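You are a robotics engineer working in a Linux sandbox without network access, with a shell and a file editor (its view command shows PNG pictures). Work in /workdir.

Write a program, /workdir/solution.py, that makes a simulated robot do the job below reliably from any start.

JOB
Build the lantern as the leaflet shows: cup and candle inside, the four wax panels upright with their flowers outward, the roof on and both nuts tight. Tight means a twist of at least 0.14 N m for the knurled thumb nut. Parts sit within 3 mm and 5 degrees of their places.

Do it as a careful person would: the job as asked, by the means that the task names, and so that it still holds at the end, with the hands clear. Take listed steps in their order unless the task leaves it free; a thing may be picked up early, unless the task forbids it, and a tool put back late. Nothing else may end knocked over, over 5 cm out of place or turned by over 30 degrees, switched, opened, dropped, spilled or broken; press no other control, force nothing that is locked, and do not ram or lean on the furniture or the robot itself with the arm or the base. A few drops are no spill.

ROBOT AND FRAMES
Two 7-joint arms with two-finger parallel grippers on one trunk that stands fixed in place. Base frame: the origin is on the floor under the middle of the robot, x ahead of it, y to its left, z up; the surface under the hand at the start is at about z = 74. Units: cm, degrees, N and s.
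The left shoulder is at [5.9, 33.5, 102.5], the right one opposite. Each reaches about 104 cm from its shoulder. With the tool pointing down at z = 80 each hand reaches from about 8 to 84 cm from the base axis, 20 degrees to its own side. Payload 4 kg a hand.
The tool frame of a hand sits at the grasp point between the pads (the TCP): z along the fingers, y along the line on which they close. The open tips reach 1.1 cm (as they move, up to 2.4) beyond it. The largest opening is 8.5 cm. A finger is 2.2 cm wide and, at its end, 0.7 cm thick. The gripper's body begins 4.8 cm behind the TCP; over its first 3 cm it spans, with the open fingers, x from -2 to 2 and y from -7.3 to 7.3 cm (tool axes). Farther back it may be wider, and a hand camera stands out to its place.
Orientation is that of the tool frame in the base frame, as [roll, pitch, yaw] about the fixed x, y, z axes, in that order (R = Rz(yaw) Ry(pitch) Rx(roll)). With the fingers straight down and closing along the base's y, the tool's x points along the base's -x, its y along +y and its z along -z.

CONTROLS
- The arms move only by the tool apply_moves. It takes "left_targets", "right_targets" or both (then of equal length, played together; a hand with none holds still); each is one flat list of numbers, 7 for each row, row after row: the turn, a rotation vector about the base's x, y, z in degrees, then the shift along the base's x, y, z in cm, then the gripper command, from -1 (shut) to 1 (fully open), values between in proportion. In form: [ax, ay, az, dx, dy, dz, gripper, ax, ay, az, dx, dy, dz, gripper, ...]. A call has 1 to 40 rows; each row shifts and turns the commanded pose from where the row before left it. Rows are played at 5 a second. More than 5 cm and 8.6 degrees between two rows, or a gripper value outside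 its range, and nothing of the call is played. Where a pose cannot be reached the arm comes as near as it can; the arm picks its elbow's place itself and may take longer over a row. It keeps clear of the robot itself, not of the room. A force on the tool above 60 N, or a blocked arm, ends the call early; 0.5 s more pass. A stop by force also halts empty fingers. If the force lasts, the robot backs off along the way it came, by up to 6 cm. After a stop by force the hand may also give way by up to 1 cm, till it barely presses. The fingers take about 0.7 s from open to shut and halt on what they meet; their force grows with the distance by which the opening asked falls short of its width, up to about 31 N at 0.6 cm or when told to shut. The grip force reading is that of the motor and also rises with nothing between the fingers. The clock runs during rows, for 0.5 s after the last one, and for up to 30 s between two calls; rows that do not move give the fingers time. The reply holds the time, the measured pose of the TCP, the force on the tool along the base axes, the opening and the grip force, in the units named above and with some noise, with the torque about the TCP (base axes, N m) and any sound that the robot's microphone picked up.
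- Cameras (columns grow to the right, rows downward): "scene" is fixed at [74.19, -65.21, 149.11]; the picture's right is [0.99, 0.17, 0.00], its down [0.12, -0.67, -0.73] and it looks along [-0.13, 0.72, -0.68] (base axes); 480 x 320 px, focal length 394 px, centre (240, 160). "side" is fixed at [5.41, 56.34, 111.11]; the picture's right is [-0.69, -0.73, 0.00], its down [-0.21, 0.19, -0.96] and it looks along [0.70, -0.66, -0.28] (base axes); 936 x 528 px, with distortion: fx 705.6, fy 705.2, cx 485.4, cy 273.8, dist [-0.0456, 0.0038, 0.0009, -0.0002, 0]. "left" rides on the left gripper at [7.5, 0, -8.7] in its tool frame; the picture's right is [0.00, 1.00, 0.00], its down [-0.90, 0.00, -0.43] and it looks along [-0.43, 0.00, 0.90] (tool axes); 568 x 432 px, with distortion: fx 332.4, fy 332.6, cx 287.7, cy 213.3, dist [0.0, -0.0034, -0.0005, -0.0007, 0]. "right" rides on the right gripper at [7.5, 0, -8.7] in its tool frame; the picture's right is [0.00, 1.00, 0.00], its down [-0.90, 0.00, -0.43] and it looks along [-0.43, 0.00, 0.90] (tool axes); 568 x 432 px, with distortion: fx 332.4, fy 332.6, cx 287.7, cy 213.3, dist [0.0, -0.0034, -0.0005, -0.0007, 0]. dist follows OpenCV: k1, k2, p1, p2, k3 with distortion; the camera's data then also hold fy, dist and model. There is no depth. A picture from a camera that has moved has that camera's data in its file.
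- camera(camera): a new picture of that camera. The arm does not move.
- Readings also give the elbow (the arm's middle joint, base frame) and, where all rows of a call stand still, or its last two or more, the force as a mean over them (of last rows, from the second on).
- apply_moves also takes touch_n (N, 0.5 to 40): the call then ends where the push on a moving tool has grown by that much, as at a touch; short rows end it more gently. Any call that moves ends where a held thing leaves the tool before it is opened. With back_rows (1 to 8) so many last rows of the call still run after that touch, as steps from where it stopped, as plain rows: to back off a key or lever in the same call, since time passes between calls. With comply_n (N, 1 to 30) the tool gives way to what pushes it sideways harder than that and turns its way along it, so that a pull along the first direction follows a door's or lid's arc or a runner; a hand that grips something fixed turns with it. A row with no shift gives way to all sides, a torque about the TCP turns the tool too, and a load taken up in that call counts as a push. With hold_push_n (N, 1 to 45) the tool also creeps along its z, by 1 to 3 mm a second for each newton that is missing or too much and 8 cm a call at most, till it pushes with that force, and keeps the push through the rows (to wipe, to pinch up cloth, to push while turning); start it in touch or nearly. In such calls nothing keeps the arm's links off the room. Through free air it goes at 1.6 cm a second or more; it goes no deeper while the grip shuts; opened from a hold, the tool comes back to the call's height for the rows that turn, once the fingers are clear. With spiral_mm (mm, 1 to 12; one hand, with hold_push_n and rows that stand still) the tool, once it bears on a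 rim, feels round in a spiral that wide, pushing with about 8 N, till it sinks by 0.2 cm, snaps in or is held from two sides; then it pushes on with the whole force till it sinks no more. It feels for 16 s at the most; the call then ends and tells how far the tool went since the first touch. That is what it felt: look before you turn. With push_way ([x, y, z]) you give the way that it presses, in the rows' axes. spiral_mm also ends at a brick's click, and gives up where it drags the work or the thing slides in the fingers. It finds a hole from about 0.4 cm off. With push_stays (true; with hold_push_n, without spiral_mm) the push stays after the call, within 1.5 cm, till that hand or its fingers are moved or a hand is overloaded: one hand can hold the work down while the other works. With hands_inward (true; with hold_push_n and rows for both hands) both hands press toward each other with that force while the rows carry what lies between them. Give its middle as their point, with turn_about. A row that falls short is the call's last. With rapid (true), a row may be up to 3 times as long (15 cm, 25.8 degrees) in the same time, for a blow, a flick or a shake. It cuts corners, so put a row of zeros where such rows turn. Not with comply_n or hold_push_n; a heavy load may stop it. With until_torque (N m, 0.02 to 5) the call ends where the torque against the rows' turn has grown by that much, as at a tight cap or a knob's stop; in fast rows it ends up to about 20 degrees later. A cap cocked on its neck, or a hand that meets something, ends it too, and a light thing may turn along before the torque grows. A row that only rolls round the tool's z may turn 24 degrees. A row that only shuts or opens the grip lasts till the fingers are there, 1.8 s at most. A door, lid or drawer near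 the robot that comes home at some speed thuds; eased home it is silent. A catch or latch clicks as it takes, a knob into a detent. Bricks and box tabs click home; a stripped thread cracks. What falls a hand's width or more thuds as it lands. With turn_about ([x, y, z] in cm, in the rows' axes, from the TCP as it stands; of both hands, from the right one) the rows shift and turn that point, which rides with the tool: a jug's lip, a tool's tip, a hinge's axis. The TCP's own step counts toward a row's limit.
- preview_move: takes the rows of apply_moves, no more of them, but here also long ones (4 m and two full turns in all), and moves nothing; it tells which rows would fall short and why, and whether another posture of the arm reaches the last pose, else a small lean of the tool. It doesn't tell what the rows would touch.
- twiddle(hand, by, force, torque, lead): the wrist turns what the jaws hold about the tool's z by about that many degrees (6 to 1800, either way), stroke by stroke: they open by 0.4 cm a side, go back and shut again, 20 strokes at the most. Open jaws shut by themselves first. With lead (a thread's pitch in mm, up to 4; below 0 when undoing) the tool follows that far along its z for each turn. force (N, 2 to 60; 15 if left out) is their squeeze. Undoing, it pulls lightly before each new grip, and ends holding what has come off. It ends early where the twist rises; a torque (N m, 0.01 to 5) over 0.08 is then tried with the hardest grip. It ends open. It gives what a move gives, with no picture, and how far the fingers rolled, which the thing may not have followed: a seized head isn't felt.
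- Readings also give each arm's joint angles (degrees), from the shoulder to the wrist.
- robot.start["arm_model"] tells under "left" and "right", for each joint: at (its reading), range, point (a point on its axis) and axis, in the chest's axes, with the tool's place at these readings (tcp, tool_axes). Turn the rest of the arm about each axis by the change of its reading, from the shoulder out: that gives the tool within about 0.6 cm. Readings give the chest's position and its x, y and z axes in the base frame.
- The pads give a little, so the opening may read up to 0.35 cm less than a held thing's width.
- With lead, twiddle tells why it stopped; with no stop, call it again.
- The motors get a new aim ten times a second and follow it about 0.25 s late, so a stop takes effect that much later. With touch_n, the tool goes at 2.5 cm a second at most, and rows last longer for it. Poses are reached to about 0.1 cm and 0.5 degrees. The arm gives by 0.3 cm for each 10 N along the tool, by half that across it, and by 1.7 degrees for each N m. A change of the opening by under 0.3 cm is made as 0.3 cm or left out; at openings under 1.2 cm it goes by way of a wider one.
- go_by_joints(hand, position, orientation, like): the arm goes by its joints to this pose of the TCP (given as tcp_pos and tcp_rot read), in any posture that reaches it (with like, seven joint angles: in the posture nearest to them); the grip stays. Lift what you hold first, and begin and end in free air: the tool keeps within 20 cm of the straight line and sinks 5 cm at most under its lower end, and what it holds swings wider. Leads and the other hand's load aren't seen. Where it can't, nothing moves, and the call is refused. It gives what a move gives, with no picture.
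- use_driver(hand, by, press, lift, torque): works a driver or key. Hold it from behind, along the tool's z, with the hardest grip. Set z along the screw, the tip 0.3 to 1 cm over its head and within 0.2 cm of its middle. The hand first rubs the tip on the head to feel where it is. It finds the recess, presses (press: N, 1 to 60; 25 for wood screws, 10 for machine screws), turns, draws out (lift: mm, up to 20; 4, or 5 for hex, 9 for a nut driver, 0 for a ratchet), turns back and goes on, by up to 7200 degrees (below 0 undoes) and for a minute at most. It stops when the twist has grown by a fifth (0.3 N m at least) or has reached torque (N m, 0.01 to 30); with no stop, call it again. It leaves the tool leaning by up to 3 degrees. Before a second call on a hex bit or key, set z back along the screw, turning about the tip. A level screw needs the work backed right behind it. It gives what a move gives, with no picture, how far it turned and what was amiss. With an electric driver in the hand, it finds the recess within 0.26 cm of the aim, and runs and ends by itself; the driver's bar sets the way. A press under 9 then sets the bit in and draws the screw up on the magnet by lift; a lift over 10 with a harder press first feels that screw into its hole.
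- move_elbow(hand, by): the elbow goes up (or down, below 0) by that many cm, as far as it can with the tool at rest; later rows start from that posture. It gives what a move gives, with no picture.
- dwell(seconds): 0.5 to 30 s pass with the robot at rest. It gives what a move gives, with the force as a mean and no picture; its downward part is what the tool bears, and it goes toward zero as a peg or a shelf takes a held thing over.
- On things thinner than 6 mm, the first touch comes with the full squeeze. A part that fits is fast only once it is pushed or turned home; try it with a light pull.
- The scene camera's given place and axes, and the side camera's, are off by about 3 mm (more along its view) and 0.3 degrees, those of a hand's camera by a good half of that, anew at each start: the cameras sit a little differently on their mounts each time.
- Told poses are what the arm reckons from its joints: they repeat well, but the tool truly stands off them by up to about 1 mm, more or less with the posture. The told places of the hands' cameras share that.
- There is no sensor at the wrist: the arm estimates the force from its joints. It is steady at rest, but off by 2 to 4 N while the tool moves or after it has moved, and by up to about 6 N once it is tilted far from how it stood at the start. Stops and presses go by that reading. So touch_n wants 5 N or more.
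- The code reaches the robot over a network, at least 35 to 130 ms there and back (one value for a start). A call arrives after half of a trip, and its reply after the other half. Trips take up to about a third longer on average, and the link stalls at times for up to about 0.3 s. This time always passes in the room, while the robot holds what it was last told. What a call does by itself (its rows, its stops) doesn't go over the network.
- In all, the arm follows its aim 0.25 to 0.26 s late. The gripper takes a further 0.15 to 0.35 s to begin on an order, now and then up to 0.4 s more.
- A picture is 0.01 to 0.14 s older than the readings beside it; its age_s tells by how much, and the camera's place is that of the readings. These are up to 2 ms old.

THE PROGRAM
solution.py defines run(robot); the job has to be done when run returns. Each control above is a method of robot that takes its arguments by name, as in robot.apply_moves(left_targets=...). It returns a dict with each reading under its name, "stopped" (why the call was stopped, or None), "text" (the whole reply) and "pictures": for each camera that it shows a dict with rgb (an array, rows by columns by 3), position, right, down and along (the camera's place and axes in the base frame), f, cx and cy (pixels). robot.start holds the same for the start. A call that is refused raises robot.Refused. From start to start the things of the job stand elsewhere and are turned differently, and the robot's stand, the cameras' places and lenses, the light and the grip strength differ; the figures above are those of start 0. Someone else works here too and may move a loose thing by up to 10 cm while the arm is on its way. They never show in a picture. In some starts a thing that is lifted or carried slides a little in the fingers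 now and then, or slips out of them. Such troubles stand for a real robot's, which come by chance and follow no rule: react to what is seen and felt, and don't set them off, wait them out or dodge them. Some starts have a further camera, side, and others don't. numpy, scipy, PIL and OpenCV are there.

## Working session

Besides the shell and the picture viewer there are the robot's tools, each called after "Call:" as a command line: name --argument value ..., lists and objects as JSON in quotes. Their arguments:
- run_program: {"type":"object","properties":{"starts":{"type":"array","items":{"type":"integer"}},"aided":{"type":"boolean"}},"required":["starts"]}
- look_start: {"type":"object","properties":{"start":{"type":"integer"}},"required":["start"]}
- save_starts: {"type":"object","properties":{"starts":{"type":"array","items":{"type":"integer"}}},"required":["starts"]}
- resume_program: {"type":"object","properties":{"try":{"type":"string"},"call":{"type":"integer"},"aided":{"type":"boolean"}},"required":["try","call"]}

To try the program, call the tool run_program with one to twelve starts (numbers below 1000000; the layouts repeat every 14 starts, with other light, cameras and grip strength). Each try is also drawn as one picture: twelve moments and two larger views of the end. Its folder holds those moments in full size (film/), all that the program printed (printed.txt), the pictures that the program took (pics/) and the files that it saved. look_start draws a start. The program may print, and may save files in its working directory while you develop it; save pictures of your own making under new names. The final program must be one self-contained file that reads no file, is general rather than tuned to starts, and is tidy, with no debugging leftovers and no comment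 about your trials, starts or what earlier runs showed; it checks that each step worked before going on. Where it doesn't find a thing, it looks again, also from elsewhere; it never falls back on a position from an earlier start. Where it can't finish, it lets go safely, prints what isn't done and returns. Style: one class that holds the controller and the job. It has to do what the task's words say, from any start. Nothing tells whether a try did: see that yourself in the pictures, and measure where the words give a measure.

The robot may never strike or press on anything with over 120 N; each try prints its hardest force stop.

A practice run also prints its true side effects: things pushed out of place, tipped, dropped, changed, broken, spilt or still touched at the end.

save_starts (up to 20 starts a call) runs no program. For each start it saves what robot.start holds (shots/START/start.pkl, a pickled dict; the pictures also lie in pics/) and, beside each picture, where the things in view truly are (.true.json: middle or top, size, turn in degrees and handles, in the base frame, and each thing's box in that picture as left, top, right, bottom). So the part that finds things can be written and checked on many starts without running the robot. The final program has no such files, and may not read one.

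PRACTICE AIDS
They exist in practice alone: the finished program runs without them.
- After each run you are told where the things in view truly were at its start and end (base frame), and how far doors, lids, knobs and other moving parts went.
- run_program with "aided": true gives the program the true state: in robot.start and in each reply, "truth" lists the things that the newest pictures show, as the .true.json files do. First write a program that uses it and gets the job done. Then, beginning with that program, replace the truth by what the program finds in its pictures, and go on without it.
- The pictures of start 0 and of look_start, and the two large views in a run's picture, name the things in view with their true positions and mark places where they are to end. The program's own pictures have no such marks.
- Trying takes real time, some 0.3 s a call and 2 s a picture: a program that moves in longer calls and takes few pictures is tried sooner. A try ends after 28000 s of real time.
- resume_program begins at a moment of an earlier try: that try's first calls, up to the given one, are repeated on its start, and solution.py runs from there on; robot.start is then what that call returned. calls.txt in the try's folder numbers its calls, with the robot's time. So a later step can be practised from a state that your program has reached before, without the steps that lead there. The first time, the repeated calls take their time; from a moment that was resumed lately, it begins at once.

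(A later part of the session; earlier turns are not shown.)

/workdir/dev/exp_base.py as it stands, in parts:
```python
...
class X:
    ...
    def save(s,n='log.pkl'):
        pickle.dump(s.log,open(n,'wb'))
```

```bash
cd /workdir/runs/004_start5; grep -E '^(corr|step|tiny|still|lift|ins|grip)' printed.txt | head -40; cat > /workdir/dev/sheet.py <<'E'
import pickle,sys
from PIL import Image,ImageDraw
L=pickle.load(open(sys.argv[1],'rb')); idx=[int(a) for a in sys.argv[2].split(',')]; nc=int(sys.argv[3]) if len(sys.argv)>3 else 3
W=Image.new('RGB',(568*nc,432*((len(idx)+nc-1)//nc)))
for k,i in enumerate(idx):
    im=Image.fromarray(list(L[i][1]['pictures'].values())[0]['rgb']); im.thumbnail((568,432)); ImageDraw.Draw(im).text((3,3),f'{i} {L[i][0]}',fill=(255,255,0))
    W.paste(im,(568*(k%nc),432*(k//nc)))
W.save('/tmp/a.png')
E
python3 /workdir/dev/sheet.py log.pkl 1,2,4,6,7,10
```

```text
grip -0.4 2.52 0.1
corr [-0.06  0.02 -0.03] [0.13 0.18 0.  ] [-0.2, 0.8, 0.0] 8.6
corr [0.07 0.06 0.  ] [0.09 0.05 0.  ] [-0.3, 0.7, -0.4] 9.4
corr [-0.01 -0.07  0.01] [0.09 0.05 0.  ] [-0.1, 1.1, -0.1] 10.2
corr [0.05 0.08 0.06] [-0.4 -0.1 -0. ] [0.2, 1.1, 0.0] 11.0
still [0.05 0.07 0.06] [-0.4 -0.1 -0. ] [0.1, 1.1, 0.1] 12.6
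step [0.07 0.02 0.03] [-0.31 -0.05 -0.  ] [0.2, 0.9, 0.5] 13.4
step [-0.03 -0.02 -0.02] [-0.36  0.04 -0.  ] [0.3, 1.3, 0.9] 14.2
step [-0.02 -0.01 -0.01] [-0.4 -0.1 -0. ] [0.1, 1.1, 0.6] 14.9
step [-0.07  0.06 -0.02] [-0.31 -0.05 -0.  ] [-0.1, 1.4, 0.5] 15.7
tiny [0.07 0.04 0.03] [-0.4 -0.1 -0. ] [-0.1, 1.6, 0.2] 16.5
tiny [0.02 0.04 0.01] [-0.4 -0.1 -0. ] [-0.2, 1.5, 0.3] 17.3
tiny [-0.01  0.04  0.02] [-0.4 -0.1 -0. ] [-0.1, 1.5, 0.3] 18.1
corr [ 0.01  0.   -0.02] [0.09 0.05 0.  ] [-0.6, 0.9, 0.6] 19.3
corr [ 0.02 -0.01 -0.02] [ 0. -0.  0.] [-0.6, 0.8, 0.7] 20.1
corr [ 0.02 -0.01 -0.01] [ 0. -0.  0.] [-0.7, 0.9, 0.7] 20.9
grip -1 0.48 29.0
gripped [ 0.02 -0.01 -0.01] [ 0. -0.  0.] [-0.6, 0.8, 0.7] 22.0
lift [0.05 0.   0.04] [ 0. -0.  0.] [0.1, 1.0, 0.3] 23.5
lift [-0.01  0.04  0.06] [ 0. -0.  0.] [-0.3, -0.3, 0.5] 24.9
corr [ 0.02  0.04 -0.08] [ 0.27 -0.17  0.  ] [-0.3, 1.3, 1.6] 29.9
corr [0.   0.05 0.07] [0.1  0.39 0.  ] [-0.3, 1.4, 1.0] 30.9
corr [ 0.02 -0.06 -0.07] [-0.27 -0.24 -0.  ] [-0.7, 1.5, 1.7] 31.7
corr [-0.12  0.02  0.01] [ 0.27 -0.17  0.  ] [-0.5, 0.7, 1.5] 32.5
corr [ 0.07 -0.06 -0.04] [0.07 0.29 0.  ] [-0.4, 1.0, 0.9] 33.3
corr [0.02 0.07 0.11] [-0.29 -0.34 -0.  ] [-0.6, 1.9, 0.9] 34.1
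ins [-0.06  0.13 -0.05] [ 0.39  0.32 -0.1 ] [1.8, 3.3, 0.2] 35.8
ins [ 0.02  0.12 -0.03] [ 0.07 -0.12 -0.1 ] [0.7, 5.9, 0.0] 37.2
ins [0.01 0.1  0.17] [ 0.19 -0.05 -0.1 ] [-0.3, 7.0, 2.6] 38.5
ins [0.01 0.   0.01] [0.12 0.07 0.7 ] [-1.8, 8.2, 3.3] 40.1
ins [0.03 0.01 0.14] [-0.22 -0.05  0.4 ] [-3.6, 8.7, 5.1] 41.7
ins [ 0.    0.01 -0.09] [-0.24 -0.15 -0.1 ] [-0.4, 6.3, 2.6] 43.3
ins [ 0.02  0.01 -0.09] [-0.05  0.22 -0.1 ] [0.1, 5.8, 0.9] 44.7
ins [0.02 0.02 0.6 ] [0.02 0.1  0.1 ] [0.2, 1.7, -0.2] 46.2
grip -0.6 1.68 0.0
grip -1 0.0 25.7
grip 0 4.24 0.0
grip -0.2 3.44 0.1
grip -1 1.6 32.4
grip -0.2 3.36 0.0
```

View /tmp/a.png

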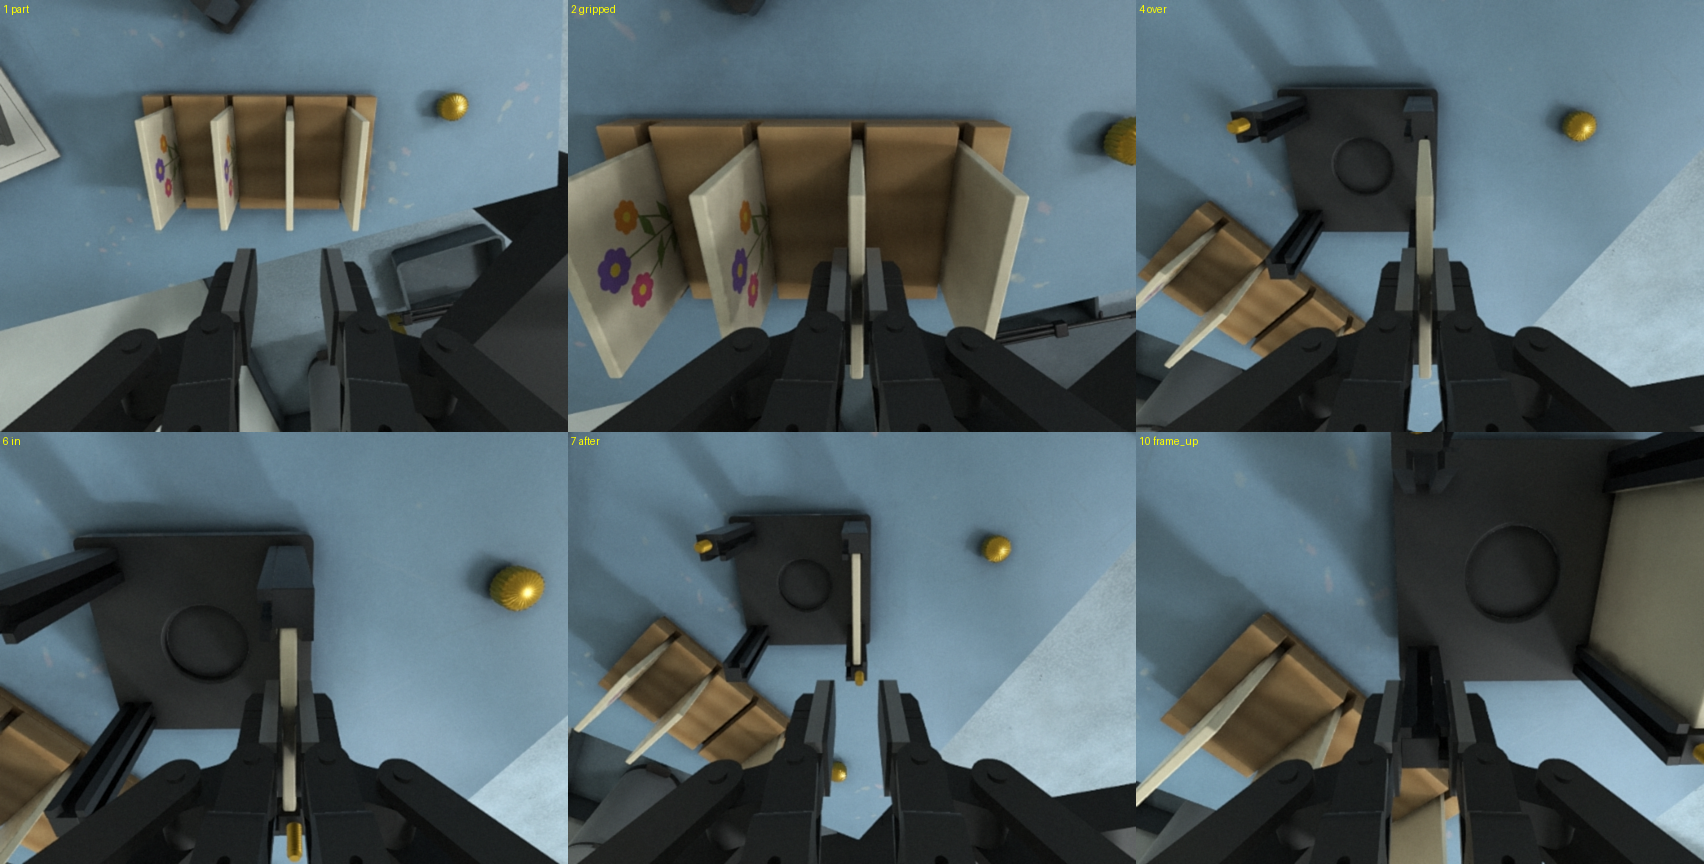

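Call:
save_starts --starts '[100,101,102,103,104,105,106,107,108,109,110,111,112,113,114,115,116,117,118,119]'

```text
shots/100: start.pkl, pics/000_scene.true.json, pics/000_right.true.json, pics/000_left.true.json, pics/000_side.true.json
shots/101: start.pkl, pics/000_scene.true.json, pics/000_right.true.json, pics/000_left.true.json, pics/000_side.true.json
shots/102: start.pkl, pics/000_scene.true.json, pics/000_right.true.json, pics/000_left.true.json, pics/000_side.true.json
shots/103: start.pkl, pics/000_scene.true.json, pics/000_right.true.json, pics/000_left.true.json, pics/000_side.true.json
shots/104: start.pkl, pics/000_scene.true.json, pics/000_right.true.json, pics/000_left.true.json, pics/000_side.true.json
shots/105: start.pkl, pics/000_scene.true.json, pics/000_right.true.json, pics/000_left.true.json, pics/000_side.true.json
shots/106: start.pkl, pics/000_scene.true.json, pics/000_right.true.json, pics/000_left.true.json, pics/000_side.true.json
shots/107: start.pkl, pics/000_scene.true.json, pics/000_right.true.json, pics/000_left.true.json, pics/000_side.true.json
shots/108: start.pkl, pics/000_scene.true.json, pics/000_right.true.json, pics/000_left.true.json, pics/000_side.true.json
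shots/109: start.pkl, pics/000_scene.true.json, pics/000_right.true.json, pics/000_left.true.json, pics/000_side.true.json
shots/110: start.pkl, pics/000_scene.true.json, pics/000_right.true.json, pics/000_left.true.json, pics/000_side.true.json
shots/111: start.pkl, pics/000_scene.true.json, pics/000_right.true.json, pics/000_left.true.json, pics/000_side.true.json
shots/112: start.pkl, pics/000_scene.true.json, pics/000_right.true.json, pics/000_left.true.json, pics/000_side.true.json
shots/113: start.pkl, pics/000_scene.true.json, pics/000_right.true.json, pics/000_left.true.json, pics/000_side.true.json
shots/114: start.pkl, pics/000_scene.true.json, pics/000_right.true.json, pics/000_left.true.json, pics/000_side.true.json
shots/115: start.pkl, pics/000_scene.true.json, pics/000_right.true.json, pics/000_left.true.json, pics/000_side.true.json
shots/116: start.pkl, pics/000_scene.true.json, pics/000_right.true.json, pics/000_left.true.json, pics/000_side.true.json
shots/117: start.pkl, pics/000_scene.true.json, pics/000_right.true.json, pics/000_left.true.json, pics/000_side.true.json
shots/118: start.pkl, pics/000_scene.true.json, pics/000_right.true.json, pics/000_left.true.json, pics/000_side.true.json
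shots/119: start.pkl, pics/000_scene.true.json, pics/000_right.true.json, pics/000_left.true.json, pics/000_side.true.json
```

```bash
cd /workdir
cat > dev/t_col.py <<'E'
import sys; sys.path.insert(0,'dev')
from vis0 import *
from PIL import Image
import json
ims=[]
for s in list(range(14))+list(range(100,120)):
    st=pickle.load(open(f'shots/{s}/start.pkl','rb'))
    out=[]
    for h in ['left','right']:
        im=st['pictures'][h]['rgb'].astype(float); R,G,B=im.transpose(2,0,1); c=(B-R)/(B+R+20)
        m=(c>0.12)&(B>70); out.append((np.median(im[m],0).astype(int).tolist(),round(m.mean(),2),np.median(im[390:425,20:90].reshape(-1,3),0).astype(int).tolist()))
        if s>=100 and s<112: ims.append(cv2.resize(st['pictures'][h]['rgb'],(284,216),interpolation=cv2.INTER_AREA))
    t=json.load(open(f'shots/{s}/pics/000_scene.true.json'))['things']
    if s>=100 or s<4: print(s,s%14,out,[x['centre'] for x in t if x['name']=='lantern frame'],list(st['pictures'])[3:],st['left_tcp_pos'])
Image.fromarray(np.vstack([np.hstack(ims[i:i+6]) for i in range(0,24,6)])).save('/tmp/a.png')
E
python3 dev/t_col.py | sed 's/np.float64//g'
```

```text
0 0 [([128, 158, 173], (0.4), [46, 47, 45]), ([107, 136, 152], (0.35), [37, 39, 39])] [[67.8, 8.7, 79.0]] ['side'] [49.95, 21.45, 102.13]
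1 1 [([101, 129, 145], (0.32), [35, 37, 37]), ([112, 143, 161], (0.32), [44, 47, 47])] [[70.0, 4.1, 79.0]] ['side'] [41.35, 20.07, 108.16]
2 2 [([101, 125, 136], (0.22), [37, 37, 36]), ([106, 129, 139], (0.11), [43, 42, 40])] [[56.0, 0.9, 79.0]] ['side'] [45.52, 29.79, 106.78]
3 3 [([111, 137, 149], (0.23), [35, 37, 36]), ([119, 151, 166], (0.4), [45, 47, 45])] [[60.0, 0.0, 79.0]] ['side'] [53.7, 32.4, 100.31]
100 2 [([102, 131, 147], (0.37), [40, 42, 42]), ([89, 116, 134], (0.62), [32, 37, 39])] [[56.0, 0.9, 79.0]] ['side'] [42.18, 18.27, 107.72]
101 3 [([102, 126, 142], (0.28), [30, 31, 31]), ([99, 127, 145], (0.43), [37, 40, 42])] [[60.0, 0.0, 79.0]] ['side'] [45.99, 28.98, 107.4]
102 4 [([109, 138, 153], (0.37), [36, 38, 37]), ([106, 135, 152], (0.32), [41, 43, 43])] [[66.9, 6.8, 79.0]] ['side'] [48.24, 25.07, 107.29]
103 5 [([114, 147, 166], (0.36), [41, 43, 43]), ([92, 120, 136], (0.52), [33, 37, 39])] [[58.8, -5.4, 79.0]] ['side'] [43.32, 15.48, 106.32]
104 6 [([83, 109, 123], (0.34), [29, 33, 33]), ([81, 97, 106], (0.0), [34, 32, 30])] [[59.8, 3.0, 79.0]] ['side'] [48.68, 24.28, 102.59]
105 7 [([111, 139, 154], (0.3), [33, 34, 33]), ([100, 123, 135], (0.02), [49, 49, 46])] [[73.3, 15.5, 79.0]] ['side'] [44.21, 31.76, 105.11]
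106 8 [([112, 142, 159], (0.3), [38, 40, 39]), ([122, 159, 179], (0.41), [48, 52, 52])] [[66.2, 1.8, 79.0]] ['side'] [40.1, 22.51, 109.66]
107 9 [([104, 131, 146], (0.37), [39, 41, 40]), ([103, 132, 149], (0.35), [39, 42, 42])] [[61.0, -22.5, 79.0]] ['side'] [42.94, 16.46, 107.69]
108 10 [([124, 156, 177], (0.35), [44, 46, 47]), ([110, 141, 159], (0.35), [40, 42, 43])] [[69.5, 10.2, 79.0]] ['side'] [48.35, 24.8, 106.7]
109 11 [([103, 129, 142], (0.33), [39, 41, 39]), ([107, 134, 148], (0.37), [43, 45, 44])] [[67.6, 5.3, 79.0]] ['side'] [50.18, 20.86, 105.96]
110 12 [([103, 129, 141], (0.34), [33, 35, 34]), ([111, 137, 148], (0.36), [43, 44, 42])] [[70.5, 1.1, 79.0]] ['side'] [47.43, 26.54, 106.79]
111 13 [([121, 154, 174], (0.45), [47, 49, 49]), ([116, 143, 160], (0.29), [41, 41, 41])] [[56.1, -13.9, 79.0]] ['side'] [51.36, 17.92, 100.05]
112 0 [([92, 110, 120], (0.0), [32, 31, 29]), ([109, 142, 161], (0.35), [44, 47, 48])] [[67.8, 8.7, 79.0]] ['side'] [46.82, 27.56, 104.03]
113 1 [([109, 136, 152], (0.36), [36, 37, 37]), ([113, 139, 153], (0.32), [43, 44, 42])] [[70.0, 4.1, 79.0]] ['side'] [43.72, 14.18, 106.88]
114 2 [([109, 134, 149], (0.25), [38, 39, 38]), ([97, 126, 142], (0.32), [32, 35, 34])] [[56.0, 0.9, 79.0]] ['side'] [45.86, 29.14, 107.07]
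115 3 [([106, 138, 154], (0.3), [33, 36, 36]), ([97, 122, 134], (0.36), [35, 36, 35])] [[60.0, 0.0, 79.0]] ['side'] [46.84, 27.5, 105.73]
116 4 [([98, 128, 145], (0.38), [37, 40, 40]), ([88, 113, 127], (0.32), [31, 33, 33])] [[66.9, 6.8, 79.0]] ['side'] [42.2, 18.43, 108.12]
117 5 [([105, 132, 147], (0.33), [35, 36, 35]), ([100, 122, 135], (0.32), [37, 37, 36])] [[58.8, -5.4, 79.0]] ['side'] [42.58, 17.46, 107.2]
118 6 [([97, 127, 146], (0.39), [32, 36, 38]), ([121, 147, 164], (0.37), [47, 47, 46])] [[59.8, 3.0, 79.0]] ['side'] [47.92, 25.64, 108.19]
119 7 [([92, 118, 132], (0.27), [37, 39, 38]), ([92, 116, 131], (0.35), [35, 36, 35])] [[73.3, 15.5, 79.0]] ['side'] [41.92, 34.64, 109.34]
numpy/_core/fromnumeric.py:3860: RuntimeWarning: Mean of empty slice.
  return _methods._mean(a, axis=axis, dtype=dtype,
numpy/_core/_methods.py:136: RuntimeWarning: invalid value encountered in divide
  ret = um.true_divide(
/workdir/dev/t_col.py:11: RuntimeWarning: invalid value encountered in cast
  m=(c>0.12)&(B>70); out.append((np.median(im[m],0).astype(int).tolist(),round(m.mean(),2),np.median(im[390:425,20:90].reshape(-1,3),0).astype(int).tolist()))
```

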